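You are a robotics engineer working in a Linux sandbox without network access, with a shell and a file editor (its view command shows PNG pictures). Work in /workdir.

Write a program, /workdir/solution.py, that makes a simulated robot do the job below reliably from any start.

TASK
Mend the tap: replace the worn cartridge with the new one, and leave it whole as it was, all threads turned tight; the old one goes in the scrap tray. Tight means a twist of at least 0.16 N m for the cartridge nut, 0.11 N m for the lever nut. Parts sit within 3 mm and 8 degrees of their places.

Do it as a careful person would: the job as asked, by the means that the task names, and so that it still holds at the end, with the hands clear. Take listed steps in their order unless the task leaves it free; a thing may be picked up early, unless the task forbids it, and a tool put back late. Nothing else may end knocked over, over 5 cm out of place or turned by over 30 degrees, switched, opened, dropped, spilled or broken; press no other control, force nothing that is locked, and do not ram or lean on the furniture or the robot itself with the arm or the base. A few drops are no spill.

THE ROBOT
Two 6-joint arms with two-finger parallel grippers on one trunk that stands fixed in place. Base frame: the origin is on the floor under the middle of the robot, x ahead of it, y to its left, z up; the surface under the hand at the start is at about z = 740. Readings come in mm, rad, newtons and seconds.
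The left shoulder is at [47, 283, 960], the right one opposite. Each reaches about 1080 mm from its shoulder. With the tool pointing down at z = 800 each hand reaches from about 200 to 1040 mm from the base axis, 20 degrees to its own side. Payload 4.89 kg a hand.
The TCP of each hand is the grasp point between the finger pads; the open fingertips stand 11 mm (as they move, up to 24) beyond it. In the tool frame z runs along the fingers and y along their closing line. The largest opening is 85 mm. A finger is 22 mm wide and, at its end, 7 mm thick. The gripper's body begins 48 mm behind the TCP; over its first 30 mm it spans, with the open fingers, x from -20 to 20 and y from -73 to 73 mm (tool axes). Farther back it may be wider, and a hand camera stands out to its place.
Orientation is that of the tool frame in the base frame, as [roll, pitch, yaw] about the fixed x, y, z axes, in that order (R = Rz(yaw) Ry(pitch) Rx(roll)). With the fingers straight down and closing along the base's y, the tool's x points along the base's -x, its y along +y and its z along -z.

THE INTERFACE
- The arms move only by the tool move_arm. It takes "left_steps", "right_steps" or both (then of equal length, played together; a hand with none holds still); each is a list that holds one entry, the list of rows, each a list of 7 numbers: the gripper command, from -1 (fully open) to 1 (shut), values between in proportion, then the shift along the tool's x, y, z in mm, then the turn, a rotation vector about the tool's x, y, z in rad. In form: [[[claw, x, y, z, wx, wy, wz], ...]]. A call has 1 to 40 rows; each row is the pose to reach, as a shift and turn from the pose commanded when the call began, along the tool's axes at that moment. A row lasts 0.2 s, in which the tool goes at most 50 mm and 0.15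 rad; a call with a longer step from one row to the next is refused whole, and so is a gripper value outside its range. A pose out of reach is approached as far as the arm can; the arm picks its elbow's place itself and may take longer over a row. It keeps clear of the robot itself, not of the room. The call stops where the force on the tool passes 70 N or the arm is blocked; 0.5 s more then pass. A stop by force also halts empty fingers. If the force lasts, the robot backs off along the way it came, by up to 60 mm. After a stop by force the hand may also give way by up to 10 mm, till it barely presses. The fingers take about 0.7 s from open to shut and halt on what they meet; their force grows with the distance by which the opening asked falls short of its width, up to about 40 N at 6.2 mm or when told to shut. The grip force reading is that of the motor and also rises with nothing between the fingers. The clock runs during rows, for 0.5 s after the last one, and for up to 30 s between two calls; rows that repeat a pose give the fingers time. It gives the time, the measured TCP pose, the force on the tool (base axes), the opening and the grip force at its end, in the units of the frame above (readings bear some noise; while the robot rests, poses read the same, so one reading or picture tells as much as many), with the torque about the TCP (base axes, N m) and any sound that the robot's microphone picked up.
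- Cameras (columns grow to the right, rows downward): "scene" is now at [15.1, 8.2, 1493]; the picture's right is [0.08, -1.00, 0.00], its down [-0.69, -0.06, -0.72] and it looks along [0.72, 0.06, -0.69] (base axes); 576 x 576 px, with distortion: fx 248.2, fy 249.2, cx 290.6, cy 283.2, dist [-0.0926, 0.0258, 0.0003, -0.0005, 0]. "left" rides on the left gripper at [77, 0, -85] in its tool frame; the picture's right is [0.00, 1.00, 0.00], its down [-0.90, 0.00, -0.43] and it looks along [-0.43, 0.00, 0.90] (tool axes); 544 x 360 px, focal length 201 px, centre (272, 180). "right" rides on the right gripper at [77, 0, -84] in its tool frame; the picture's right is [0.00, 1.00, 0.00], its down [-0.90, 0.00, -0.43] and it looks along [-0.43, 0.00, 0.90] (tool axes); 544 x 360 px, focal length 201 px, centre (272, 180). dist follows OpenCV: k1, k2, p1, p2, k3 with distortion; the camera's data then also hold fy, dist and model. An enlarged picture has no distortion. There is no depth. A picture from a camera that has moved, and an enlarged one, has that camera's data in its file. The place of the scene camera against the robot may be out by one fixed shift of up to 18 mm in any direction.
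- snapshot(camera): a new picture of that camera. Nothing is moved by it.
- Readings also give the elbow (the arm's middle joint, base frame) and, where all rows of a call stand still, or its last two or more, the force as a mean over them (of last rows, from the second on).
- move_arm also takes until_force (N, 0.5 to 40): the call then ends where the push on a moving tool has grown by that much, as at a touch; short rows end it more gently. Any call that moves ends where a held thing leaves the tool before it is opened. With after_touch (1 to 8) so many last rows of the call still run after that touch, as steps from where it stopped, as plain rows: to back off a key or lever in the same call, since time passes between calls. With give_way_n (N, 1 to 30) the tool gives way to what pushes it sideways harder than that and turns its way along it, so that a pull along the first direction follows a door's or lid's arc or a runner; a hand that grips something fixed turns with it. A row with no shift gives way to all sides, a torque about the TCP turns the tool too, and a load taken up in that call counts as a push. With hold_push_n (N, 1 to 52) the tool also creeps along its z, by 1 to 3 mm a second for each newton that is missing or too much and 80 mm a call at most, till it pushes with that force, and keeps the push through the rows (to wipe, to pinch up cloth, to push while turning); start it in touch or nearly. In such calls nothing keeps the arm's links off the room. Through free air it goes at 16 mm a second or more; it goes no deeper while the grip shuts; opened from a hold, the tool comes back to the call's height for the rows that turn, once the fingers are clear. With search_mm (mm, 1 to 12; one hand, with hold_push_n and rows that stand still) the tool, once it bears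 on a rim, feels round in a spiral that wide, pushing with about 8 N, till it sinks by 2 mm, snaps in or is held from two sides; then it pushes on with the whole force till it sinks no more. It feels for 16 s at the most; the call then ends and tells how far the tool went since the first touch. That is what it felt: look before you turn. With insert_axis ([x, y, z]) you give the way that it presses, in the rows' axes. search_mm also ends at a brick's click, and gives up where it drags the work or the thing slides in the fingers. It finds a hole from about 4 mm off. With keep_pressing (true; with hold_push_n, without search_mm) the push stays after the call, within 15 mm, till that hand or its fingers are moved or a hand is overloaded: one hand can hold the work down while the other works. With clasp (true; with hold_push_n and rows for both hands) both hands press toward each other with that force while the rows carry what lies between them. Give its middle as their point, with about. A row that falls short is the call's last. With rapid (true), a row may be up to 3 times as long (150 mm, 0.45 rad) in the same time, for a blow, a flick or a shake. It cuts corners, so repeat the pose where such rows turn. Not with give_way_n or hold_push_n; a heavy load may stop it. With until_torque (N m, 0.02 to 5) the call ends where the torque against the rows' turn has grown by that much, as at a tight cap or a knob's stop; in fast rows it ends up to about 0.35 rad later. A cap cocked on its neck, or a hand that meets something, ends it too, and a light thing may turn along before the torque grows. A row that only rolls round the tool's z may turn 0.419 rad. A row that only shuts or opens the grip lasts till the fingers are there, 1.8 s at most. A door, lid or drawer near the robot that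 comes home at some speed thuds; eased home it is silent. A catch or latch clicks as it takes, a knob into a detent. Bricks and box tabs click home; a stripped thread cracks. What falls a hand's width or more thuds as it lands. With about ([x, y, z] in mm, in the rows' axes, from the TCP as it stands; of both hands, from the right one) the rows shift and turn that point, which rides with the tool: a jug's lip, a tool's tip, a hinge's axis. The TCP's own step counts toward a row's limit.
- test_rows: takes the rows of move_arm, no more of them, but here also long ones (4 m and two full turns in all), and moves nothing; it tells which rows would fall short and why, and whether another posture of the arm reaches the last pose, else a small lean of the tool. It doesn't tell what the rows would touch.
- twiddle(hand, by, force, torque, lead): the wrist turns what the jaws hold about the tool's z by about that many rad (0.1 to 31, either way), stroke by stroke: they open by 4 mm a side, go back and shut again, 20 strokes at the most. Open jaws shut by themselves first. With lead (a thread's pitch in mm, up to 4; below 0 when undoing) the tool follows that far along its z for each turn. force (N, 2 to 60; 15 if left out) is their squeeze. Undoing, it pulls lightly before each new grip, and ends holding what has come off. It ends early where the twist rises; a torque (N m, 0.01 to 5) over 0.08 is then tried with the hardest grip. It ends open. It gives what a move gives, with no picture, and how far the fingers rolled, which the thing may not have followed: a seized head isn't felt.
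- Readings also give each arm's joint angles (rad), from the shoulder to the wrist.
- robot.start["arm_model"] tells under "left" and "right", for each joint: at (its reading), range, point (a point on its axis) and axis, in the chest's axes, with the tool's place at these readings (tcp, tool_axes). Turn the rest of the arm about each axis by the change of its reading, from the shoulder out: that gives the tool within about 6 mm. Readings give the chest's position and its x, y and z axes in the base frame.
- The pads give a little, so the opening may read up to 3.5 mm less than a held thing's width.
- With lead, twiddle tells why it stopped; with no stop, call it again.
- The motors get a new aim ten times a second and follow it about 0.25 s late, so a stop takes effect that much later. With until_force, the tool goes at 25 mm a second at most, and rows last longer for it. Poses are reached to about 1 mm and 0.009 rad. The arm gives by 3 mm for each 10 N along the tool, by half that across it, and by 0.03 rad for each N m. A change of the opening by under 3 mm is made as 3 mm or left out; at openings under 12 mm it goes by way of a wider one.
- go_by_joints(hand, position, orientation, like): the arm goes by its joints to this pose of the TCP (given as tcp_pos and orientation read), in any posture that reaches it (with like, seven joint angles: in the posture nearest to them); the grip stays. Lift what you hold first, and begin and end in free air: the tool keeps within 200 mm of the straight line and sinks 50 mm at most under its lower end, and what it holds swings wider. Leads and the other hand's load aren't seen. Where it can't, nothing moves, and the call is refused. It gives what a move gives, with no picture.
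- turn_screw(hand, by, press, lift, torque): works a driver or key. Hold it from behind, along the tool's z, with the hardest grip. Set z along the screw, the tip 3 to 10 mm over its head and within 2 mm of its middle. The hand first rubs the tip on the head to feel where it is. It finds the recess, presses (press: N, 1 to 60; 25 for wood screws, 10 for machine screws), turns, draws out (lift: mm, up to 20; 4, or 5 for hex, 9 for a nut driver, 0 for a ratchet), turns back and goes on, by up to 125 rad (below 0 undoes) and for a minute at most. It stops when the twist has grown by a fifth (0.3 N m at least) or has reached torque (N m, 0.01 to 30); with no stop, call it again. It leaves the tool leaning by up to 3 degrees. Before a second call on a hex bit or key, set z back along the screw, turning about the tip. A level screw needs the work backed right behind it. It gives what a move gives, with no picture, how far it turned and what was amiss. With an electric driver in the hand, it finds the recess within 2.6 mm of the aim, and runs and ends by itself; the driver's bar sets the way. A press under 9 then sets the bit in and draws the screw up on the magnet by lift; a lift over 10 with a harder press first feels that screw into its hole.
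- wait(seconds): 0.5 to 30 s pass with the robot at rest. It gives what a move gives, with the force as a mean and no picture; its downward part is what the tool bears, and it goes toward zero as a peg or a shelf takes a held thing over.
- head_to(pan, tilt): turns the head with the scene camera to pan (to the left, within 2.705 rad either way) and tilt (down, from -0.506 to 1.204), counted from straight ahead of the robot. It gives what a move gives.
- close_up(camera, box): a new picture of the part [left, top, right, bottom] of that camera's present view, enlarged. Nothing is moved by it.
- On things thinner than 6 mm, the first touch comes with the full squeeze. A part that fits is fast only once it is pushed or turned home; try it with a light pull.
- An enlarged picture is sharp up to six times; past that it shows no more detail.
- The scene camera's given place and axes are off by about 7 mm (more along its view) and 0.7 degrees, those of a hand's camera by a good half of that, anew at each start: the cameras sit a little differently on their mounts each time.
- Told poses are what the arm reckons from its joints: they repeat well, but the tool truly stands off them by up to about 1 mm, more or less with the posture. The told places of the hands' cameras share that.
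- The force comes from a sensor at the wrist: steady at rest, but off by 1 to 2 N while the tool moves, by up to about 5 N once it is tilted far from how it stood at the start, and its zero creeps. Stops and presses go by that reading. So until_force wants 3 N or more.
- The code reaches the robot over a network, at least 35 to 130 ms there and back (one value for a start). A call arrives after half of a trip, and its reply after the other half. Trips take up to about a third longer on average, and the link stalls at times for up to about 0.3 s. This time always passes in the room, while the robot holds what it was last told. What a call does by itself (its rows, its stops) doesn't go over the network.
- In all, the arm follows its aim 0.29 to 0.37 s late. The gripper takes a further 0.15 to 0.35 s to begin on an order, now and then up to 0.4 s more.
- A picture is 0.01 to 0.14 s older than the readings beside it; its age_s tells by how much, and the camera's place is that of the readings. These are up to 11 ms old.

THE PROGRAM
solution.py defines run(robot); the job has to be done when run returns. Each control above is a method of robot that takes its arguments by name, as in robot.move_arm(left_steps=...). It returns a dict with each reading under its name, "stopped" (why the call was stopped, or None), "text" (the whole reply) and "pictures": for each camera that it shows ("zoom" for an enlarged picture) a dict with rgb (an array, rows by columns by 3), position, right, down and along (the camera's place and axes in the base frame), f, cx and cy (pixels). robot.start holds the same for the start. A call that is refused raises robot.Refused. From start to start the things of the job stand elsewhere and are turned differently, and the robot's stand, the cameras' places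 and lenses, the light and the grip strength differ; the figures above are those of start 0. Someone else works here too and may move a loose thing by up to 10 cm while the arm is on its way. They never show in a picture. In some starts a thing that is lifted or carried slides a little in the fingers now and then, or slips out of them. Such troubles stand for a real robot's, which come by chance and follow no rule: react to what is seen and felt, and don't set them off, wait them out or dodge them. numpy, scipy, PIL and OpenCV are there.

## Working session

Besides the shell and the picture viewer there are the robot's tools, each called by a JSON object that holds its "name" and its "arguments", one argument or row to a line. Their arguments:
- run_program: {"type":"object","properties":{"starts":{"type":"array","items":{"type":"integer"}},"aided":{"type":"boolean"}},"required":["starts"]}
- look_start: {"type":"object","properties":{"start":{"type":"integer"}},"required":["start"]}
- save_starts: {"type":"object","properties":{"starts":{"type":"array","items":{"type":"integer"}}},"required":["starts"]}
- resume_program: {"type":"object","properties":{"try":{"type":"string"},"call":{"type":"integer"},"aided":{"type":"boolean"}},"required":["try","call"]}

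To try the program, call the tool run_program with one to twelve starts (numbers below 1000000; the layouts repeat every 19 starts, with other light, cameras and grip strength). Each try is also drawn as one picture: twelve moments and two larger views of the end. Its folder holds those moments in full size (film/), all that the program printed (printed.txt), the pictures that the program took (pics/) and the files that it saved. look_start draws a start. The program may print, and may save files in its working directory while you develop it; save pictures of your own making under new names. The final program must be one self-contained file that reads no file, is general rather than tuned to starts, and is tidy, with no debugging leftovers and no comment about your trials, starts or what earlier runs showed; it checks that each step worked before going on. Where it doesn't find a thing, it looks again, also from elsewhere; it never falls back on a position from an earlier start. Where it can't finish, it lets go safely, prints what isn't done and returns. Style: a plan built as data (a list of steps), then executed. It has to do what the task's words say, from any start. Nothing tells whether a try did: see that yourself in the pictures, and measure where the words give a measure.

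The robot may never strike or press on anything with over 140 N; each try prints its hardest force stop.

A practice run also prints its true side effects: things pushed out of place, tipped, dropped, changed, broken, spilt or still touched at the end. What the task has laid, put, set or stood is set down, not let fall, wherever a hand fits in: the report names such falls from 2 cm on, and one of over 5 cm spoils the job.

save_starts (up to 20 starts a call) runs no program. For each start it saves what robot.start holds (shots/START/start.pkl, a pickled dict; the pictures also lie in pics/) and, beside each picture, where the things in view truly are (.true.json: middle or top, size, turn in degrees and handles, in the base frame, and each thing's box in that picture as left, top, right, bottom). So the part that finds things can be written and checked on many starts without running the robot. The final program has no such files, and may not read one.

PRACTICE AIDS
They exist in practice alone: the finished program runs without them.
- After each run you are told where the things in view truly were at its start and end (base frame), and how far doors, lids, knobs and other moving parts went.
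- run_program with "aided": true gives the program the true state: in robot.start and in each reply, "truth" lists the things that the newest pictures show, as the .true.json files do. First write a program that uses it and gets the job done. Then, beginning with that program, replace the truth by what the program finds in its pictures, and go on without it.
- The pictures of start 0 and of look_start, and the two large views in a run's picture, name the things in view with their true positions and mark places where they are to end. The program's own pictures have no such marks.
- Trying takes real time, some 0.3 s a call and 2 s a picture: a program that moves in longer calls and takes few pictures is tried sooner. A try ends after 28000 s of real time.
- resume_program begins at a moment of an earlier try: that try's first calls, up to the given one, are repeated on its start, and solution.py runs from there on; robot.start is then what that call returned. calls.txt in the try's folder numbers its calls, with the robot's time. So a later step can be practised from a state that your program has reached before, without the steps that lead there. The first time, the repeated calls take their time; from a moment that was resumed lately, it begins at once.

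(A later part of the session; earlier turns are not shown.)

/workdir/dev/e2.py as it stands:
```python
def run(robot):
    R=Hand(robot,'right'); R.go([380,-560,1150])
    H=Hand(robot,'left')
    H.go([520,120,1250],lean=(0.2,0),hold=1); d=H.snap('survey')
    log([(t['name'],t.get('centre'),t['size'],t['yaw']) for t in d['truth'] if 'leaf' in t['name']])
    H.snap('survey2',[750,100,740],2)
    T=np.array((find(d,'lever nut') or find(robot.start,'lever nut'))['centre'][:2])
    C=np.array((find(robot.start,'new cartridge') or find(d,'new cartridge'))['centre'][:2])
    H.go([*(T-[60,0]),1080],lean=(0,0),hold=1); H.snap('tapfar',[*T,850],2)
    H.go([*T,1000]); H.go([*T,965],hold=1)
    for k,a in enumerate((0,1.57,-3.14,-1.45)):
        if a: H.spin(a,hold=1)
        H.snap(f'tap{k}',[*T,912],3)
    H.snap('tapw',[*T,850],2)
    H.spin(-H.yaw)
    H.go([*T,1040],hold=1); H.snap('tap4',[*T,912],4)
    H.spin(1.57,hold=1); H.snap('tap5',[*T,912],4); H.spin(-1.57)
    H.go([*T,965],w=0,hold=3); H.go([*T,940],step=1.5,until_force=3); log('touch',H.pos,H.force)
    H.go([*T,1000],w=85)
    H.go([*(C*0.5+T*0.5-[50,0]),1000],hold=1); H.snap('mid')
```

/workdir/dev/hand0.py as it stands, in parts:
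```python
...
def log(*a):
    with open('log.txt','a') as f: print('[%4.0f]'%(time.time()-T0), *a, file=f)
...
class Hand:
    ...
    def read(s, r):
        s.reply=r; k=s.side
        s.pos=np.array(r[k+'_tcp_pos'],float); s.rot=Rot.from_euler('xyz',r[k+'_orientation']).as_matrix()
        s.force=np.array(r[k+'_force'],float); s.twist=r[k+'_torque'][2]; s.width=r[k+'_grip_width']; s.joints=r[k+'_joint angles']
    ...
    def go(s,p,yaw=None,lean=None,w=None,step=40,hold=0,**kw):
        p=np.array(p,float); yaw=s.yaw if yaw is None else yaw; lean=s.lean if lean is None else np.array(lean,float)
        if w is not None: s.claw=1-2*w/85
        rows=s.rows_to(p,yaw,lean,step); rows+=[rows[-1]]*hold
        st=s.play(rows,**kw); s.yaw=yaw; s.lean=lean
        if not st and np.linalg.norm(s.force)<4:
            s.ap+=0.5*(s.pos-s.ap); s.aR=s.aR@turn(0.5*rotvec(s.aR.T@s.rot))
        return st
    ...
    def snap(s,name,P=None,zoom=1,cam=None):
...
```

```bash
cd /workdir; ls runs; cat runs/013*/log.txt | cut -c1-900; cat runs/*_start11/log.txt | cut -c1-900
```

```text
002_start1
003_start12
004_start12
005_start0
006_start0
007_start0
008_start0
009_start0
010_start0
011_start0
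012_start0
013_start0
013_start1
013_start10
013_start11
013_start2
013_start3
013_start4
013_start5
013_start6
013_start7
013_start8
013_start9
[   3] []
[  10] keys ['stopped', 'text', 'taken', 'truth', 'pictures'] ['stopped', 'text', '2.00 times; it has an f, cx and cy of its own', 'truth', 'pictures']
[  18] touch [750.3 149.8 947.8] [ 0.4 -0.1  0.3]
[  19] {'stopped': None, 'text': 'every row is in reach', 'every row is in reach': '', 'truth': [{'name': 'new cartridge', 'centre': [614.0, 80.0, 778.0], 'size': [25.0, 25.0, 76.0], 'yaw': 179.0, 'tilt': 0, 'foot_top_z': [740.0, 816.0]}, {'name': 'mixer lever', 'centre': [714.0, 150.0, 898.0], 'size': [47.0, 118.0, 22.0], 'yaw': -90.0, 'tilt': 0, 'foot_top_z': [887.0, 909.0]}, {'name': 'dome cover', 'centre': [750.0, 150.0, 870.0], 'size': [49.0, 49.0, 28.0], 'yaw': -90.0, 'tilt': 0, 'foot_top_z': [856.0, 884.0]}, {'name': 'lever nut', 'centre': [750.0, 150.0, 916.0], 'size': [24.0, 24.0, 15.0], 'yaw': -90.0, 'tilt': 0, 'foot_top_z': [909.0, 924.0]}, {'name': 'worn cartridge', 'centre': [750.0, 150.0, 880.0], 'size': [25.0, 25.0, 76.0], 'yaw': -90.0, 'tilt': 0, 'foot_top_z': [842.0, 918.0]}, {'name': 'scrap', 'top': [760.0, -130.0, 744.0], 'size': [124.0, 94.0], 'yaw': -90.0}, {'name': 
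[   3] []
[  11] keys ['stopped', 'text', 'taken', 'truth', 'pictures'] ['stopped', 'text', '2.00 times; it has an f, cx and cy of its own', 'truth', 'pictures']
[  18] touch [800.4 250.2 947.9] [-0.1  0.   0.9]
[  19] {'stopped': None, 'text': 'every row is in reach', 'every row is in reach': '', 'truth': [{'name': 'new cartridge', 'centre': [923.0, 191.0, 778.0], 'size': [25.0, 25.0, 76.0], 'yaw': 88.0, 'tilt': 0, 'foot_top_z': [740.0, 816.0]}, {'name': 'mixer lever', 'centre': [764.0, 250.0, 898.0], 'size': [47.0, 118.0, 22.0], 'yaw': -90.0, 'tilt': 0, 'foot_top_z': [887.0, 909.0]}, {'name': 'dome cover', 'centre': [800.0, 250.0, 870.0], 'size': [49.0, 49.0, 28.0], 'yaw': -90.0, 'tilt': 0, 'foot_top_z': [856.0, 884.0]}, {'name': 'lever nut', 'centre': [800.0, 250.0, 916.0], 'size': [24.0, 24.0, 15.0], 'yaw': -90.0, 'tilt': 0, 'foot_top_z': [909.0, 924.0]}, {'name': 'worn cartridge', 'centre': [800.0, 250.0, 880.0], 'size': [25.0, 25.0, 76.0], 'yaw': -90.0, 'tilt': 0, 'foot_top_z': [842.0, 918.0]}, {'name': 'scrap', 'top': [810.0, -30.0, 744.0], 'size': [124.0, 94.0], 'yaw': -90.0}, {'name': '
[   3] []
[  11] keys ['stopped', 'text', 'taken', 'truth', 'pictures'] ['stopped', 'text', '2.00 times; it has an f, cx and cy of its own', 'truth', 'pictures']
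[  20] touch [850.5 149.9 947. ] [ 0.8 -0.5  1.3]
[  22] {'stopped': None, 'text': 'every row is in reach', 'every row is in reach': '', 'truth': [{'name': 'new cartridge', 'centre': [687.0, 73.0, 778.0], 'size': [25.0, 25.0, 76.0], 'yaw': 106.0, 'tilt': 0, 'foot_top_z': [740.0, 816.0]}, {'name': 'mixer lever', 'centre': [814.0, 150.0, 898.0], 'size': [47.0, 118.0, 22.0], 'yaw': -90.0, 'tilt': 0, 'foot_top_z': [887.0, 909.0]}, {'name': 'dome cover', 'centre': [850.0, 150.0, 870.0], 'size': [49.0, 49.0, 28.0], 'yaw': -90.0, 'tilt': 0, 'foot_top_z': [856.0, 884.0]}, {'name': 'lever nut', 'centre': [850.0, 150.0, 916.0], 'size': [24.0, 24.0, 15.0], 'yaw': -90.0, 'tilt': 0, 'foot_top_z': [909.0, 924.0]}, {'name': 'worn cartridge', 'centre': [850.0, 150.0, 880.0], 'size': [25.0, 25.0, 76.0], 'yaw': -90.0, 'tilt': 0, 'foot_top_z': [842.0, 918.0]}, {'name': 'scrap', 'top': [860.0, -130.0, 744.0], 'size': [124.0, 94.0], 'yaw': -90.0}, {'name': 
[   3] []
[  11] keys ['stopped', 'text', 'taken', 'truth', 'pictures'] ['stopped', 'text', '2.00 times; it has an f, cx and cy of its own', 'truth', 'pictures']
[  18] touch [800.3 150.2 948.2] [-0.4 -0.2  1.2]
[  19] {'stopped': None, 'text': 'left hand would fall short: row 1 (row 1: joint 3 at its end (1 is at the shoulder); short by 58.0 mm and 0.0 rad; no clear posture reaches the last pose from here; it does with the tool turned by [0.0, -0.524, 0.0] rad about the base axes)', 'left hand would fall short': 'row 1 (row 1: joint 3 at its end (1 is at the shoulder); short by 58.0 mm and 0.0 rad; no clear posture reaches the last pose from here; it does with the tool turned by [0.0, -0.524, 0.0] rad about the base axes)', 'truth': [{'name': 'new cartridge', 'centre': [912.0, 0.0, 778.0], 'size': [25.0, 25.0, 76.0], 'yaw': -59.0, 'tilt':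 0, 'foot_top_z': [740.0, 816.0]}, {'name': 'mixer lever', 'centre': [764.0, 150.0, 898.0], 'size': [47.0, 118.0, 22.0], 'yaw': -90.0, 'tilt': 0, 'foot_top_z': [887.0, 909.0]}, {'name': 'dome cover', 'centre': [800.0, 150.0, 870.0], 'size': [49.0, 49.0, 28.0], 
[   3] []
[  10] keys ['stopped', 'text', 'taken', 'truth', 'pictures'] ['stopped', 'text', '2.00 times; it has an f, cx and cy of its own', 'truth', 'pictures']
[  18] touch [650.5  50.  948.2] [0.3 0.  1.6]
[  19] {'stopped': None, 'text': 'every row is in reach', 'every row is in reach': '', 'truth': [{'name': 'new cartridge', 'centre': [516.0, 96.0, 778.0], 'size': [25.0, 25.0, 76.0], 'yaw': 103.0, 'tilt': 0, 'foot_top_z': [740.0, 816.0]}, {'name': 'mixer lever', 'centre': [614.0, 50.0, 898.0], 'size': [47.0, 118.0, 22.0], 'yaw': -90.0, 'tilt': 0, 'foot_top_z': [887.0, 909.0]}, {'name': 'dome cover', 'centre': [650.0, 50.0, 870.0], 'size': [49.0, 49.0, 28.0], 'yaw': -90.0, 'tilt': 0, 'foot_top_z': [856.0, 884.0]}, {'name': 'lever nut', 'centre': [650.0, 50.0, 916.0], 'size': [24.0, 24.0, 15.0], 'yaw': -90.0, 'tilt': 0, 'foot_top_z': [909.0, 924.0]}, {'name': 'worn cartridge', 'centre': [650.0, 50.0, 880.0], 'size': [25.0, 25.0, 76.0], 'yaw': -90.0, 'tilt': 0, 'foot_top_z': [842.0, 918.0]}, {'name': 'scrap', 'top': [569.0, -122.0, 744.0], 'size': [124.0, 94.0], 'yaw': 136.0}, {'name': 'scr
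[   2] []
[  11] keys ['stopped', 'text', 'taken', 'truth', 'pictures'] ['stopped', 'text', '2.00 times; it has an f, cx and cy of its own', 'truth', 'pictures']
[  19] touch [700.2  50.3 947.4] [-0.6  0.2  0.7]
[  20] {'stopped': None, 'text': 'every row is in reach', 'every row is in reach': '', 'truth': [{'name': 'new cartridge', 'centre': [808.0, 1.0, 778.0], 'size': [25.0, 25.0, 76.0], 'yaw': -121.0, 'tilt': 0, 'foot_top_z': [740.0, 816.0]}, {'name': 'mixer lever', 'centre': [664.0, 50.0, 898.0], 'size': [47.0, 118.0, 22.0], 'yaw': -90.0, 'tilt': 0, 'foot_top_z': [887.0, 909.0]}, {'name': 'dome cover', 'centre': [700.0, 50.0, 870.0], 'size': [49.0, 49.0, 28.0], 'yaw': -90.0, 'tilt': 0, 'foot_top_z': [856.0, 884.0]}, {'name': 'lever nut', 'centre': [700.0, 50.0, 916.0], 'size': [24.0, 24.0, 15.0], 'yaw': -90.0, 'tilt': 0, 'foot_top_z': [909.0, 924.0]}, {'name': 'worn cartridge', 'centre': [700.0, 50.0, 880.0], 'size': [25.0, 25.0, 76.0], 'yaw': -90.0, 'tilt': 0, 'foot_top_z': [842.0, 918.0]}, {'name': 'scrap', 'top': [710.0, -230.0, 744.0], 'size': [124.0, 94.0], 'yaw': -90.0}, {'name': 'scr
[   3] []
[  11] keys ['stopped', 'text', 'taken', 'truth', 'pictures'] ['stopped', 'text', '2.00 times; it has an f, cx and cy of its own', 'truth', 'pictures']
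[  19] touch [850.1 199.6 948.2] [ 0.  -0.3  0.7]
[  21] {'stopped': None, 'text': 'every row is in reach', 'every row is in reach': '', 'truth': [{'name': 'new cartridge', 'centre': [668.0, 55.0, 778.0], 'size': [25.0, 25.0, 76.0], 'yaw': 171.0, 'tilt': 0, 'foot_top_z': [740.0, 816.0]}, {'name': 'mixer lever', 'centre': [814.0, 200.0, 898.0], 'size': [47.0, 118.0, 22.0], 'yaw': -90.0, 'tilt': 0, 'foot_top_z': [887.0, 909.0]}, {'name': 'dome cover', 'centre': [850.0, 200.0, 870.0], 'size': [49.0, 49.0, 28.0], 'yaw': -90.0, 'tilt': 0, 'foot_top_z': [856.0, 884.0]}, {'name': 'lever nut', 'centre': [850.0, 200.0, 916.0], 'size': [24.0, 24.0, 15.0], 'yaw': -90.0, 'tilt': 0, 'foot_top_z': [909.0, 924.0]}, {'name': 'worn cartridge', 'centre': [850.0, 200.0, 880.0], 'size': [25.0, 25.0, 76.0], 'yaw': -90.0, 'tilt': 0, 'foot_top_z': [842.0, 918.0]}, {'name': 'scrap', 'top': [834.0, -3.0, 744.0], 'size': [124.0, 94.0], 'yaw': -170.0}, {'name': '
[   3] []
[  11] keys ['stopped', 'text', 'taken', 'truth', 'pictures'] ['stopped', 'text', '2.00 times; it has an f, cx and cy of its own', 'truth', 'pictures']
[  20] touch [700.3  49.6 947.5] [-0.4 -0.4  0.8]
[  22] {'stopped': None, 'text': 'every row is in reach', 'every row is in reach': '', 'truth': [{'name': 'new cartridge', 'centre': [523.0, -99.0, 778.0], 'size': [25.0, 25.0, 76.0], 'yaw': -71.0, 'tilt': 0, 'foot_top_z': [740.0, 816.0]}, {'name': 'mixer lever', 'centre': [664.0, 50.0, 898.0], 'size': [47.0, 118.0, 22.0], 'yaw': -90.0, 'tilt': 0, 'foot_top_z': [887.0, 909.0]}, {'name': 'dome cover', 'centre': [700.0, 50.0, 870.0], 'size': [49.0, 49.0, 28.0], 'yaw': -90.0, 'tilt': 0, 'foot_top_z': [856.0, 884.0]}, {'name': 'lever nut', 'centre': [700.0, 50.0, 916.0], 'size': [24.0, 24.0, 15.0], 'yaw': -90.0, 'tilt': 0, 'foot_top_z':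 [909.0, 924.0]}, {'name': 'worn cartridge', 'centre': [700.0, 50.0, 880.0], 'size': [25.0, 25.0, 76.0], 'yaw': -90.0, 'tilt': 0, 'foot_top_z': [842.0, 918.0]}, {'name': 'scrap', 'top': [710.0, -230.0, 744.0], 'size': [124.0, 94.0], 'yaw': -90.0}, {'name': 'sc
[   3] []
[  11] keys ['stopped', 'text', 'taken', 'truth', 'pictures'] ['stopped', 'text', '2.00 times; it has an f, cx and cy of its own', 'truth', 'pictures']
[  19] touch [700.5  50.3 947.9] [ 0.4 -0.3  0.8]
[  20] {'stopped': None, 'text': 'every row is in reach', 'every row is in reach': '', 'truth': [{'name': 'new cartridge', 'centre': [577.0, -135.0, 778.0], 'size': [25.0, 25.0, 76.0], 'yaw': -43.0, 'tilt': 0, 'foot_top_z': [740.0, 816.0]}, {'name': 'mixer lever', 'centre': [664.0, 50.0, 898.0], 'size': [47.0, 118.0, 22.0], 'yaw': -90.0, 'tilt': 0, 'foot_top_z': [887.0, 909.0]}, {'name': 'dome cover', 'centre': [700.0, 50.0, 870.0], 'size': [49.0, 49.0, 28.0], 'yaw': -90.0, 'tilt': 0, 'foot_top_z': [856.0, 884.0]}, {'name': 'lever nut', 'centre': [700.0, 50.0, 916.0], 'size': [24.0, 24.0, 15.0], 'yaw': -90.0, 'tilt': 0, 'foot_top_z': [909.0, 924.0]}, {'name': 'worn cartridge', 'centre': [700.0, 50.0, 880.0], 'size': [25.0, 25.0, 76.0], 'yaw': -90.0, 'tilt': 0, 'foot_top_z': [842.0, 918.0]}, {'name': 'scrap', 'top': [744.0, -117.0, 744.0], 'size': [124.0, 94.0], 'yaw': -170.0}, {'name': '
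[   3] []
[  12] keys ['stopped', 'text', 'taken', 'truth', 'pictures'] ['stopped', 'text', '2.00 times; it has an f, cx and cy of its own', 'truth', 'pictures']
[  21] touch [750.2 149.9 947.8] [-0.2  0.8  0.9]
[  22] {'stopped': None, 'text': 'every row is in reach', 'every row is in reach': '', 'truth': [{'name': 'new cartridge', 'centre': [817.0, -22.0, 778.0], 'size': [25.0, 25.0, 76.0], 'yaw': 78.0, 'tilt': 0, 'foot_top_z': [740.0, 816.0]}, {'name': 'mixer lever', 'centre': [714.0, 150.0, 898.0], 'size': [47.0, 118.0, 22.0], 'yaw': -90.0, 'tilt': 0, 'foot_top_z': [887.0, 909.0]}, {'name': 'dome cover', 'centre': [750.0, 150.0, 870.0], 'size': [49.0, 49.0, 28.0], 'yaw': -90.0, 'tilt': 0, 'foot_top_z': [856.0, 884.0]}, {'name': 'lever nut', 'centre': [750.0, 150.0, 916.0], 'size': [24.0, 24.0, 15.0], 'yaw': -90.0, 'tilt': 0, 'foot_top_z': [909.0, 924.0]}, {'name': 'worn cartridge', 'centre': [750.0, 150.0, 880.0], 'size': [25.0, 25.0, 76.0], 'yaw': -90.0, 'tilt': 0, 'foot_top_z': [842.0, 918.0]}, {'name': 'scrap', 'top': [651.0, -95.0, 744.0], 'size': [124.0, 94.0], 'yaw': -73.0}, {'name': '
[   3] []
[  11] keys ['stopped', 'text', 'taken', 'truth', 'pictures'] ['stopped', 'text', '2.00 times; it has an f, cx and cy of its own', 'truth', 'pictures']
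[  18] touch [650.  199.8 948.1] [-0.4  0.5  0.6]
[  19] {'stopped': None, 'text': 'every row is in reach', 'every row is in reach': '', 'truth': [{'name': 'new cartridge', 'centre': [507.0, 7.0, 778.0], 'size': [25.0, 25.0, 76.0], 'yaw': 53.0, 'tilt': 0, 'foot_top_z': [740.0, 816.0]}, {'name': 'mixer lever', 'centre': [614.0, 200.0, 898.0], 'size': [47.0, 118.0, 22.0], 'yaw': -90.0, 'tilt': 0, 'foot_top_z': [887.0, 909.0]}, {'name': 'dome cover', 'centre': [650.0, 200.0, 870.0], 'size': [49.0, 49.0, 28.0], 'yaw': -90.0, 'tilt': 0, 'foot_top_z': [856.0, 884.0]}, {'name': 'lever nut', 'centre': [650.0, 200.0, 916.0], 'size': [24.0, 24.0, 15.0], 'yaw': -90.0, 'tilt': 0, 'foot_top_z': [909.0, 924.0]}, {'name': 'worn cartridge', 'centre': [650.0, 200.0, 880.0], 'size': [25.0, 25.0, 76.0], 'yaw': -90.0, 'tilt': 0, 'foot_top_z': [842.0, 918.0]}, {'name': 'scrap', 'top': [660.0, -80.0, 744.0], 'size': [124.0, 94.0], 'yaw': -90.0}, {'name': 'sc
[   2] []
[  11] keys ['stopped', 'text', 'taken', 'truth', 'pictures'] ['stopped', 'text', '2.00 times; it has an f, cx and cy of its own', 'truth', 'pictures']
[  20] touch [749.8  49.9 948. ] [-0.7  0.1  0.5]
[  21] {'stopped': None, 'text': 'every row is in reach', 'every row is in reach': '', 'truth': [{'name': 'new cartridge', 'centre': [578.0, -97.0, 778.0], 'size': [25.0, 25.0, 76.0], 'yaw': -39.0, 'tilt': 0, 'foot_top_z': [740.0, 816.0]}, {'name': 'mixer lever', 'centre': [714.0, 50.0, 898.0], 'size': [47.0, 118.0, 22.0], 'yaw': -90.0, 'tilt': 0, 'foot_top_z': [887.0, 909.0]}, {'name': 'dome cover', 'centre': [750.0, 50.0, 870.0], 'size': [49.0, 49.0, 28.0], 'yaw': -90.0, 'tilt': 0, 'foot_top_z': [856.0, 884.0]}, {'name': 'lever nut', 'centre': [750.0, 50.0, 916.0], 'size': [24.0, 24.0, 15.0], 'yaw': -90.0, 'tilt': 0, 'foot_top_z':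 [909.0, 924.0]}, {'name': 'worn cartridge', 'centre': [750.0, 50.0, 880.0], 'size': [25.0, 25.0, 76.0], 'yaw': -90.0, 'tilt': 0, 'foot_top_z': [842.0, 918.0]}, {'name': 'scrap', 'top': [760.0, -230.0, 744.0], 'size': [124.0, 94.0], 'yaw': -90.0}, {'name': 'ta
[   3] []
[  11] keys ['stopped', 'text', 'taken', 'truth', 'pictures'] ['stopped', 'text', '2.00 times; it has an f, cx and cy of its own', 'truth', 'pictures']
[  18] touch [800.3 150.2 948.2] [-0.4 -0.2  1.2]
[  19] {'stopped': None, 'text': 'left hand would fall short: row 1 (row 1: joint 3 at its end (1 is at the shoulder); short by 58.0 mm and 0.0 rad; no clear posture reaches the last pose from here; it does with the tool turned by [0.0, -0.524, 0.0] rad about the base axes)', 'left hand would fall short': 'row 1 (row 1: joint 3 at its end (1 is at the shoulder); short by 58.0 mm and 0.0 rad; no clear posture reaches the last pose from here; it does with the tool turned by [0.0, -0.524, 0.0] rad about the base axes)', 'truth': [{'name': 'new cartridge', 'centre': [912.0, 0.0, 778.0], 'size': [25.0, 25.0, 76.0], 'yaw': -59.0, 'tilt': 0, 'foot_top_z': [740.0, 816.0]}, {'name': 'mixer lever', 'centre': [764.0, 150.0, 898.0], 'size': [47.0, 118.0, 22.0], 'yaw': -90.0, 'tilt': 0, 'foot_top_z': [887.0, 909.0]}, {'name': 'dome cover', 'centre': [800.0, 150.0, 870.0], 'size': [49.0, 49.0, 28.0], 
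```

```bash
cd /workdir; python3 - <<'EOF'
s=open('dev/e2.py').read()
a=s.index("    far=np"); b=s.index("    H.go([*(C*0.5")
s=s[:a]+s[b:]
s=s.replace("    log('keys',d['keys'], H.snap('tapw',[*T,850],2)['keys'])\n","    H.snap('tapw',[*T,850],2)\n")
open('dev/e2.py','w').write(s)
EOF
cat dev/hand0.py dev/e2.py > solution.py
cat > dev/pm.py <<'EOF'
import sys,pickle,cv2,numpy as np
out,cols,size=sys.argv[1],int(sys.argv[2]),int(sys.argv[3])
ims=[]
for f in sys.argv[4:]:
    im=pickle.load(open(f,'rb'))['rgb'][:,:,::-1]
    im=cv2.resize(im,(size,int(size*im.shape[0]/im.shape[1])),interpolation=cv2.INTER_AREA if size<im.shape[1] else cv2.INTER_CUBIC)
    cv2.putText(im,'/'.join(f.split('/')[-2:])[:-4],(4,12),0,0.4,(0,255,255),1); ims.append(im)
while len(ims)%cols: ims.append(ims[0]*0)
cv2.imwrite(out,np.vstack([np.hstack(ims[i:i+cols]) for i in range(0,len(ims),cols)]))
EOF
python3 dev/pm.py pics/m.png 3 544 runs/013_start{0,1,6,10,11,2}/survey.pkl runs/013_start4/{tapfar,tap0,tap1,tap2,tap4,tapw}.pkl
```

```text
(no output)
```

View /workdir/pics/m.png

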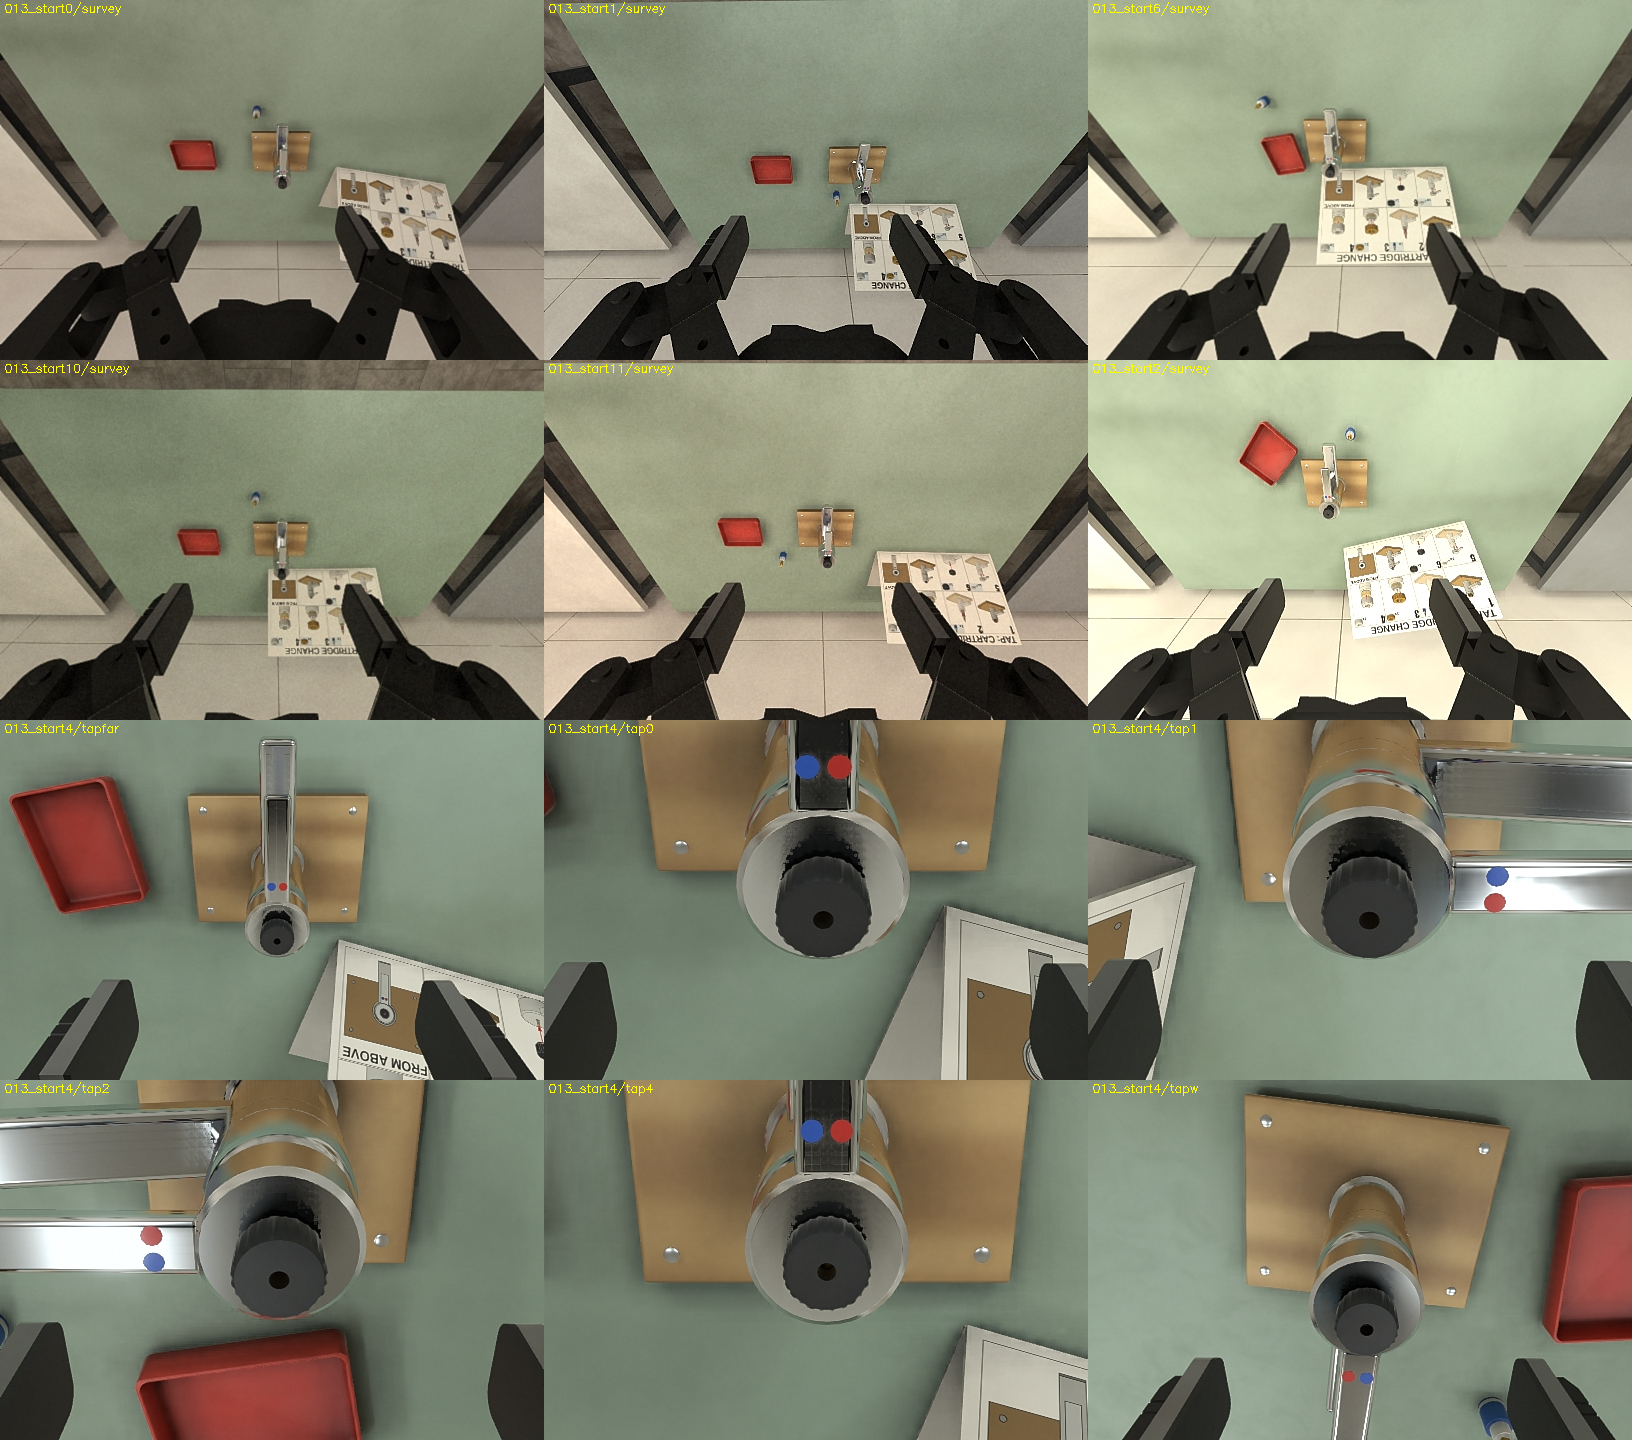

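{"name": "run_program", "arguments": {
  "starts": [12,13,14,15,16,17,18],
  "aided": true
}}

```text
start 12: the program ran to its end; ended at 33 s after 27 calls; force stops 0; side effects: none; picture: runs/014_start12/film.png
truly, at the start (base frame, mm): new cartridge middle [756.0, 91.0, 778.0], turned 7.0 degrees; mixer lever middle [614.0, 150.0, 898.0], turned -90.0 degrees; dome cover middle [650.0, 150.0, 870.0], turned -90.0 degrees; lever nut middle [650.0, 150.0, 916.0], turned -90.0 degrees; scrap top [660.0, -130.0, 744.0], turned -90.0 degrees; tap leaflet middle [911.0, 404.0, 873.0], turned -87.0 degrees
truly, at the end (base frame, mm): new cartridge middle [756.0, 91.0, 778.0], turned 7.0 degrees; mixer lever middle [614.0, 150.0, 898.0], turned -90.0 degrees; dome cover middle [650.0, 150.0, 870.0], turned -90.0 degrees; lever nut middle [650.0, 150.0, 916.0], turned -90.0 degrees; worn cartridge middle [650.0, 150.0, 880.0], turned -90.0 degrees; scrap top [660.0, -130.0, 744.0], turned -90.0 degrees; scrap tray middle [660.0, -130.0, 754.0], turned -90.0 degrees; tap leaflet middle [911.0, 404.0, 873.0], turned -87.0 degrees

start 13: the program ran to its end; ended at 33 s after 27 calls; force stops 0; side effects: none; picture: runs/014_start13/film.png
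truly, at the start (base frame, mm): new cartridge middle [957.0, 122.0, 778.0], turned -23.0 degrees; mixer lever middle [814.0, 200.0, 898.0], turned -90.0 degrees; dome cover middle [850.0, 200.0, 870.0], turned -90.0 degrees; lever nut middle [850.0, 200.0, 916.0], turned -90.0 degrees; scrap top [700.0, 109.0, 744.0], turned 35.0 degrees
truly, at the end (base frame, mm): new cartridge middle [957.0, 122.0, 778.0], turned -23.0 degrees; mixer lever middle [814.0, 200.0, 898.0], turned -90.0 degrees; dome cover middle [850.0, 200.0, 870.0], turned -90.0 degrees; lever nut middle [850.0, 200.0, 916.0], turned -90.0 degrees; worn cartridge middle [850.0, 200.0, 880.0], turned -90.0 degrees; scrap top [700.0, 109.0, 744.0], turned 35.0 degrees; scrap tray middle [700.0, 109.0, 754.0], turned 35.0 degrees

start 14: the program ran to its end; ended at 31 s after 27 calls; force stops 0; side effects: none; picture: runs/014_start14/film.png
truly, at the start (base frame, mm): new cartridge middle [763.0, 18.0, 778.0], turned -93.0 degrees; mixer lever middle [614.0, 100.0, 898.0], turned -90.0 degrees; dome cover middle [650.0, 100.0, 870.0], turned -90.0 degrees; lever nut middle [650.0, 100.0, 916.0], turned -90.0 degrees; scrap top [547.0, -100.0, 744.0], turned 111.0 degrees; scrap tray middle [547.0, -100.0, 754.0], turned 111.0 degrees
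truly, at the end (base frame, mm): new cartridge middle [763.0, 18.0, 778.0], turned -93.0 degrees; mixer lever middle [614.0, 100.0, 898.0], turned -90.0 degrees; dome cover middle [650.0, 100.0, 870.0], turned -90.0 degrees; lever nut middle [650.0, 100.0, 916.0], turned -90.0 degrees; worn cartridge middle [650.0, 100.0, 880.0], turned -90.0 degrees; scrap top [547.0, -100.0, 744.0], turned 111.0 degrees; scrap tray middle [547.0, -100.0, 754.0], turned 111.0 degrees

start 15: the program ran to its end; ended at 30 s after 27 calls; force stops 0; side effects: none; picture: runs/014_start15/film.png
truly, at the start (base frame, mm): new cartridge middle [563.0, 15.0, 778.0], turned -97.0 degrees; mixer lever middle [664.0, 100.0, 898.0], turned -90.0 degrees; dome cover middle [700.0, 100.0, 870.0], turned -90.0 degrees; lever nut middle [700.0, 100.0, 916.0], turned -90.0 degrees; scrap top [664.0, -148.0, 744.0], turned -108.0 degrees
truly, at the end (base frame, mm): new cartridge middle [563.0, 15.0, 778.0], turned -97.0 degrees; mixer lever middle [664.0, 100.0, 898.0], turned -90.0 degrees; dome cover middle [700.0, 100.0, 870.0], turned -90.0 degrees; lever nut middle [700.0, 100.0, 916.0], turned -90.0 degrees; worn cartridge middle [700.0, 100.0, 880.0], turned -90.0 degrees; scrap top [664.0, -148.0, 744.0], turned -108.0 degrees; scrap tray middle [664.0, -148.0, 754.0], turned -108.0 degrees

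start 16: the program ran to its end; ended at 33 s after 27 calls; force stops 0; side effects: none; picture: runs/014_start16/film.png
truly, at the start (base frame, mm): new cartridge middle [601.0, 42.0, 778.0], turned -52.0 degrees; mixer lever middle [714.0, 200.0, 898.0], turned -90.0 degrees; dome cover middle [750.0, 200.0, 870.0], turned -90.0 degrees; lever nut middle [750.0, 200.0, 916.0], turned -90.0 degrees; scrap top [760.0, -80.0, 744.0], turned -90.0 degrees
truly, at the end (base frame, mm): new cartridge middle [601.0, 42.0, 778.0], turned -52.0 degrees; mixer lever middle [714.0, 200.0, 898.0], turned -90.0 degrees; dome cover middle [750.0, 200.0, 870.0], turned -90.0 degrees; lever nut middle [750.0, 200.0, 916.0], turned -90.0 degrees; worn cartridge middle [750.0, 200.0, 880.0], turned -90.0 degrees; scrap top [760.0, -80.0, 744.0], turned -90.0 degrees; scrap tray middle [760.0, -80.0, 754.0], turned -90.0 degrees

start 17: the program ran to its end; ended at 33 s after 27 calls; force stops 0; side effects: none; picture: runs/014_start17/film.png
truly, at the start (base frame, mm): new cartridge middle [535.0, 75.0, 778.0], turned -135.0 degrees; mixer lever middle [714.0, 100.0, 898.0], turned -90.0 degrees; dome cover middle [750.0, 100.0, 870.0], turned -90.0 degrees; lever nut middle [750.0, 100.0, 916.0], turned -90.0 degrees; scrap top [760.0, -180.0, 744.0], turned -90.0 degrees; scrap tray middle [760.0, -180.0, 754.0], turned -90.0 degrees
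truly, at the end (base frame, mm): new cartridge middle [535.0, 75.0, 778.0], turned -135.0 degrees; mixer lever middle [714.0, 100.0, 898.0], turned -90.0 degrees; dome cover middle [750.0, 100.0, 870.0], turned -90.0 degrees; lever nut middle [750.0, 100.0, 916.0], turned -90.0 degrees; worn cartridge middle [750.0, 100.0, 880.0], turned -90.0 degrees; scrap top [760.0, -180.0, 744.0], turned -90.0 degrees; scrap tray middle [760.0, -180.0, 754.0], turned -90.0 degrees

start 18: the program ran to its end; ended at 32 s after 27 calls; force stops 0; side effects: none; picture: runs/014_start18/film.png
truly, at the start (base frame, mm): new cartridge middle [626.0, -90.0, 778.0], turned 85.0 degrees; mixer lever middle [664.0, 100.0, 898.0], turned -90.0 degrees; dome cover middle [700.0, 100.0, 870.0], turned -90.0 degrees; lever nut middle [700.0, 100.0, 916.0], turned -90.0 degrees; scrap top [710.0, -180.0, 744.0], turned -90.0 degrees; scrap tray middle [710.0, -180.0, 754.0], turned -90.0 degrees
truly, at the end (base frame, mm): new cartridge middle [626.0, -90.0, 778.0], turned 85.0 degrees; mixer lever middle [664.0, 100.0, 898.0], turned -90.0 degrees; dome cover middle [700.0, 100.0, 870.0], turned -90.0 degrees; lever nut middle [700.0, 100.0, 916.0], turned -90.0 degrees; worn cartridge middle [700.0, 100.0, 880.0], turned -90.0 degrees; scrap top [710.0, -180.0, 744.0], turned -90.0 degrees; scrap tray middle [710.0, -180.0, 754.0], turned -90.0 degrees
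```

```bash
cd /workdir; cat > dev/c1.py <<'EOF'
import pickle,json,glob,numpy as np,cv2
np.set_printoptions(precision=2,suppress=True,linewidth=200)
L=json.load(open('dev/layouts.json'))
def proj(p,P):
    d=np.array(P,float)-p['position']; z=d@p['along']
    return np.array([p['cx']+p['f']*(d@p['right'])/z,p['cy']+p['f']*(d@p['down'])/z])
def col(p,P,r=2):
    u,v=proj(p,P).round().astype(int); return np.median(p['rgb'][v-r:v+r+1,u-r:u+r+1].reshape(-1,3),0)
for i in range(19):
    d=glob.glob(f'runs/01[34]_start{i}')[0]; l=L[str(i)]
    s=pickle.load(open(d+'/survey.pkl','rb')); t=pickle.load(open(d+'/tapfar.pkl','rb')); t0=pickle.load(open(d+'/tap0.pkl','rb'))
    tab=np.median(s['rgb'][40:200,120:420].reshape(-1,3),0)
    k=np.array([140,160,130])/tab
    im=t0['rgb']*k; b=im[...,2]-np.maximum(im[...,0],im[...,1]); r=im[...,0]-np.maximum(im[...,2],im[...,1])
    bl=cv2.blur(b,(7,7)); rl=cv2.blur(r[:120,200:340],(7,7))
    noise=np.std(s['rgb'][40:80,400:440,1]-cv2.GaussianBlur(s['rgb'][40:80,400:440,1].astype(float),(0,0),3))
    print(i,tab,'tray',(col(s,[*l['tray'],744])*k).round(),'board',(col(t,[l['tap'][0]-20,l['tap'][1]+55,756])*k).round(),'blue',im.reshape(-1,3)[bl.argmax()].round(),'red',im[:120,200:340].reshape(-1,3)[rl.argmax()].round(),'noise %.1f'%noise, t0['f'],t0['cx'],t0['cy'])
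EOF
python3 dev/c1.py; grep -h touch runs/01[34]*/log.txt | awk '{print $6}' | tr '\n' ' '
```

```text
0 [129. 134. 112.] tray [179.  70.  56.] board [164. 142.  89.] blue [ 52.  90. 164.] red [181.  54.  44.] noise 1.3 603.8 273.5 144.0
1 [132. 143. 122.] tray [175.  65.  50.] board [168. 143.  91.] blue [ 54.  91. 165.] red [186.  56.  45.] noise 2.2 601.6 275.0 141.1
2 [194. 205. 168.] tray [167.  69.  55.] board [144. 126.  80.] blue [ 51.  87. 155.] red [171.  54.  43.] noise 1.0 603.8 273.5 141.0
3 [185. 188. 157.] tray [170.  68.  54.] board [158. 139.  87.] blue [ 51.  88. 156.] red [176.  54.  45.] noise 1.5 603.8 273.5 144.0
4 [142. 157. 137.] tray [171.  64.  49.] board [152. 131.  84.] blue [ 46.  79. 147.] red [160.  48.  39.] noise 1.0 601.6 272.0 144.1
5 [139. 141. 116.] tray [155.  60.  46.] board [172. 153.  96.] blue [ 60. 101. 183.] red [198.  61.  48.] noise 1.3 603.8 270.5 141.0
6 [164. 174. 144.] tray [166.  67.  51.] board [140. 120.  76.] blue [ 51.  89. 158.] red [173.  53.  43.] noise 1.3 603.8 273.5 141.0
7 [132. 128. 101.] tray [173.  69.  54.] board [160. 138.  86.] blue [ 55.  94. 176.] red [190.  55.  42.] noise 0.9 601.6 275.0 141.1
8 [146. 154. 130.] tray [175.  72.  56.] board [165. 143.  90.] blue [ 50.  87. 157.] red [176.  53.  42.] noise 1.4 601.6 275.0 144.1
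9 [152. 158. 130.] tray [178.  69.  54.] board [153. 131.  83.] blue [ 54.  92. 169.] red [187.  58.  48.] noise 1.9 603.8 276.5 144.0
10 [132. 139. 112.] tray [170.  63.  48.] board [158. 136.  86.] blue [ 49.  87. 160.] red [175.  48.  41.] noise 2.6 603.8 270.5 144.0
11 [160. 162. 132.] tray [173.  68.  53.] board [142. 120.  77.] blue [ 46.  77. 141.] red [152.  44.  37.] noise 2.3 603.8 273.5 141.0
12 [159. 168. 142.] tray [162.  67.  53.] board [169. 148.  92.] blue [ 50.  88. 158.] red [177.  54.  44.] noise 1.4 603.8 273.5 141.0
13 [135. 147. 129.] tray [176.  66.  51.] board [151. 128.  81.] blue [ 49.  85. 155.] red [179.  53.  42.] noise 2.2 603.8 273.5 141.0
14 [133. 141. 117.] tray [168.  69.  56.] board [160. 138.  88.] blue [ 46.  83. 154.] red [172.  51.  41.] noise 2.1 603.8 273.5 141.0
15 [140. 146. 121.] tray [161.  65.  50.] board [154. 130.  83.] blue [ 51.  88. 164.] red [178.  54.  43.] noise 0.9 603.8 276.5 144.0
16 [128. 157. 146.] tray [175.  68.  54.] board [159. 138.  87.] blue [ 51.  89. 158.] red [175.  53.  43.] noise 2.7 601.6 272.0 144.1
17 [139. 149. 133.] tray [173.  68.  54.] board [159. 140.  88.] blue [ 53.  90. 165.] red [180.  59.  51.] noise 2.4 603.8 276.5 141.0
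18 [104. 118. 100.] tray [175.  68.  53.] board [170. 148.  95.] blue [ 55.  96. 179.] red [197.  57.  46.] noise 0.9 603.8 273.5 141.0
947.8] 947.9] 947. 948.2] 948.2] 947.4] 948.2] 947.5] 947.9] 947.8] 948.1] 948. 947.8] 948.8] 947.8] 947.8] 947.8] 948.2] 946.6] 
```

```bash
cd /workdir; cat > dev/c2.py <<'EOF'
import pickle,json,glob,numpy as np,cv2,sys
from scipy.optimize import least_squares
from scipy.spatial.transform import Rotation as Rot
np.set_printoptions(precision=2,suppress=True,linewidth=200)
L=json.load(open('dev/layouts.json'))
HALF=float(sys.argv[1]) if len(sys.argv)>1 else 0.5
def cam(p,c=np.zeros(6)):
    A=np.array([p['right'],p['down'],p['along']]).T
    return p['position']+A@c[:3], A@Rot.from_rotvec(c[3:]).as_matrix()
def proj(p,P,c=np.zeros(6)):
    o,A=cam(p,c); d=(np.array(P,float)-o)@A
    return d[...,:2]/d[...,2:]*p['f']+[p['cx']-HALF,p['cy']-HALF]
def back(p,uv,z,c=np.zeros(6)):
    o,A=cam(p,c); d=A@np.r_[(np.array(uv)-[p['cx']-HALF,p['cy']-HALF])/p['f'],1]
    return o+d*(z-o[2])/d[2]
def blobs(score,th,amin,amax):
    n,lab,st,ce=cv2.connectedComponentsWithStats((score>th).astype(np.uint8))
    return [(ce[i],st[i,4]) for i in range(1,n) if amin<st[i,4]<amax and st[i,4]>0.55*st[i,2]*st[i,3]]
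def feats(p,k):
    im=cv2.GaussianBlur((p['rgb']*k).astype(np.float32),(0,0),0.8); R,G,B=im.transpose(2,0,1)
    s=p['f']/(p['position'][2]-909); a=np.pi*(3*s)**2
    best=None
    for r,ar in blobs(R-np.maximum(G,B),60,a*0.3,a*1.8):
        for b,ab in blobs(B-np.maximum(G,R),33,a*0.3,a*1.8):
            Pr,Pb=back(p,r,909),back(p,b,909); e=abs(np.linalg.norm(Pr-Pb)-9)
            if e<2 and (best is None or e<best[0]): best=(e,r,b,Pr,Pb)
    if best is None: return None
    e,r,b,Pr,Pb=best; y=(Pr-Pb)/np.linalg.norm(Pr-Pb); x=np.array([y[1],-y[0],0]); c=(Pr+Pb)/2+x*34+[0,0,15]
    u,v=proj(p,c); w=int(6*s); u=int(u);v=int(v)
    g=im.mean(2)[v-w:v+w+1,u-w:u+w+1]; th=(np.median(g)+np.percentile(g,3))/2
    hs=blobs(-g,-th,a*0.15,a*1.3)
    if not hs: return r,b,None
    return r,b,max(hs,key=lambda h:h[1])[0]+[u-w,v-w]
if __name__=='__main__':
  for i in range(19):
    d=glob.glob(f'runs/01[34]_start{i}')[0]; l=L[str(i)]
    s=pickle.load(open(d+'/survey.pkl','rb')); k=np.array([140,160,130])/np.median(s['rgb'][40:200,120:420].reshape(-1,3),0)
    zt=float([x for x in open(d+'/log.txt') if 'touch' in x][0].split('[')[2].split(']')[0].split()[2])-23.8
    obs=[]
    for n in ['tapfar','tap0','tap1','tap2','tap3','tapw','tap4','tap5']:
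        p=pickle.load(open(f'{d}/{n}.pkl','rb')); f=feats(p,k)
        if f is None: print('  no dots',n); continue
        for j,uv in enumerate(f):
            if uv is None: print('  no hole',n)
            else: obs.append((p,j,uv))
    T=np.array(l['tap'])
    def res(x):
        P=x[6:].reshape(3,3)
        return np.r_[np.concatenate([(proj(p,P[j],x[:6])-uv)*(p['position'][2]-915)/p['f'] for p,j,uv in obs]),(P[2,2]-zt)*3,x[3:6]*5]
    x0=np.r_[np.zeros(6),T[0]-34,T[1]+4.5,909,T[0]-34,T[1]-4.5,909,*T,924]
    r=least_squares(res,x0,loss='soft_l1',f_scale=0.2,x_scale=[1,1,1,.01,.01,.01]+[1]*9); P=r.x[6:].reshape(3,3)
    print(i,'dt',r.x[:3],'dr',np.degrees(r.x[3:6]),'rms %.2f max %.2f'%(np.sqrt(np.mean(r.fun**2)),abs(r.fun).max()),'hole',P[2]-[*T,924],'red',P[0]-P[2],'blue',P[1]-P[2])
EOF
python3 dev/c2.py 0.5;  python3 dev/c2.py 0.0 | grep -o "rms [0-9.]*" | tr '\n' ' '
```

```text
0 dt [ 2.05  4.39 -5.72] dr [-0.22  0.06  0.08] rms 0.08 max 0.30 hole [-0.87 -0.46 -0.  ] red [-33.85   4.   -15.77] blue [-33.88  -3.93 -15.68]
1 dt [-1.83  0.45  0.29] dr [-0.05 -0.06  0.08] rms 0.10 max 0.33 hole [1.19 0.64 0.1 ] red [-33.9    3.73 -15.87] blue [-33.84  -4.2  -15.86]
  no dots tap2
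2 dt [ 2.42 -0.25  3.03] dr [ 0.23 -0.27 -0.04] rms 0.05 max 0.11 hole [0.08 0.55 0.4 ] red [-33.94   3.9  -15.96] blue [-33.92  -4.02 -15.92]
  no dots tap2
3 dt [ 2.91 -0.8  -2.21] dr [-0.06  0.24 -0.38] rms 0.07 max 0.21 hole [ 0.89 -0.16 -0.4 ] red [-34.04   3.93 -15.59] blue [-34.05  -4.01 -15.66]
4 dt [-0.23  0.16 -2.35] dr [-0.42 -0.54 -0.44] rms 0.08 max 0.19 hole [-1.04 -0.02  0.4 ] red [-34.18   3.74 -15.72] blue [-34.14  -4.26 -15.7 ]
5 dt [1.81 0.36 5.81] dr [-0.01  0.35  0.31] rms 0.06 max 0.20 hole [ 0.99 -0.11 -0.3 ] red [-33.78   3.92 -15.88] blue [-33.78  -4.   -15.72]
  no dots tap2
6 dt [ 1.13 -4.54 -4.82] dr [0.27 0.13 0.21] rms 0.10 max 0.26 hole [0.41 0.66 0.1 ] red [-34.06   3.97 -15.81] blue [-34.05  -3.94 -15.87]
7 dt [ 1.22 -1.35 -2.4 ] dr [-0.02 -0.52  0.39] rms 0.06 max 0.14 hole [-0.96 -0.72  0.  ] red [-34.03   3.96 -15.75] blue [-34.03  -4.04 -15.72]
8 dt [-2.18 -2.32 -1.91] dr [-0.05  0.04 -0.2 ] rms 0.05 max 0.16 hole [1.27 1.28 0.3 ] red [-34.03   4.01 -15.79] blue [-34.06  -3.98 -15.8 ]
9 dt [ 0.09  1.33 -0.17] dr [ 0.21 -0.02  0.2 ] rms 0.06 max 0.27 hole [-0.28  0.59  0.2 ] red [-33.9    4.19 -15.88] blue [-33.93  -3.83 -15.82]
10 dt [ 2.74 -3.    4.9 ] dr [ 0.14 -0.11  0.09] rms 0.06 max 0.19 hole [ 1.13  0.23 -0.8 ] red [-34.24   4.15 -15.85] blue [-34.27  -3.87 -15.81]
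11 dt [-1.23 -2.32  4.45] dr [ 0.33 -0.07  0.16] rms 0.12 max 0.35 hole [ 0.27 -1.68  0.4 ] red [-34.05   3.92 -15.85] blue [-34.03  -4.09 -15.71]
12 dt [-0.62 -0.48 -5.59] dr [-0.01  0.02 -0.36] rms 0.07 max 0.25 hole [-0.04  0.76  0.  ] red [-34.27   3.98 -15.71] blue [-34.26  -4.   -15.7 ]
13 dt [ 2.33 -0.03  4.03] dr [ 0.23 -0.14  0.05] rms 0.11 max 0.26 hole [0.93 1.09 1.  ] red [-33.85   4.07 -15.9 ] blue [-33.87  -3.89 -15.89]
14 dt [-1.31  0.34 11.27] dr [-0.08 -0.25 -0.44] rms 0.12 max 0.29 hole [ 1.09 -0.22  0.  ] red [-33.85   3.73 -15.83] blue [-33.79  -4.22 -15.78]
15 dt [-4.46 -1.58 -5.27] dr [ 0.5   0.04 -0.25] rms 0.07 max 0.18 hole [ 0.82  0.29 -0.  ] red [-33.92   3.98 -15.79] blue [-33.93  -3.99 -15.8 ]
16 dt [-0.51 -0.81  0.05] dr [-0.24 -0.07 -0.3 ] rms 0.06 max 0.20 hole [ 0.81  0.3  -0.  ] red [-34.     4.   -15.69] blue [-34.    -3.98 -15.64]
17 dt [-1.46  5.1  -2.21] dr [ 0.07 -0.28 -0.7 ] rms 0.10 max 0.30 hole [ 0.29 -1.29  0.4 ] red [-34.04   3.78 -15.66] blue [-34.01  -4.14 -15.71]
  no dots tap2
18 dt [ 6.41 -5.54  2.25] dr [-0.47  0.13  0.23] rms 0.08 max 0.20 hole [ 0.11 -0.71 -1.2 ] red [-34.13   3.86 -15.55] blue [-34.12  -4.1  -15.59]
rms 0.08 rms 0.09 rms 0.05 rms 0.08 rms 0.08 rms 0.06 rms 0.10 rms 0.05 rms 0.06 rms 0.06 rms 0.06 rms 0.12 rms 0.08 rms 0.11 rms 0.13 rms 0.07 rms 0.07 rms 0.10 rms 0.07 
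```

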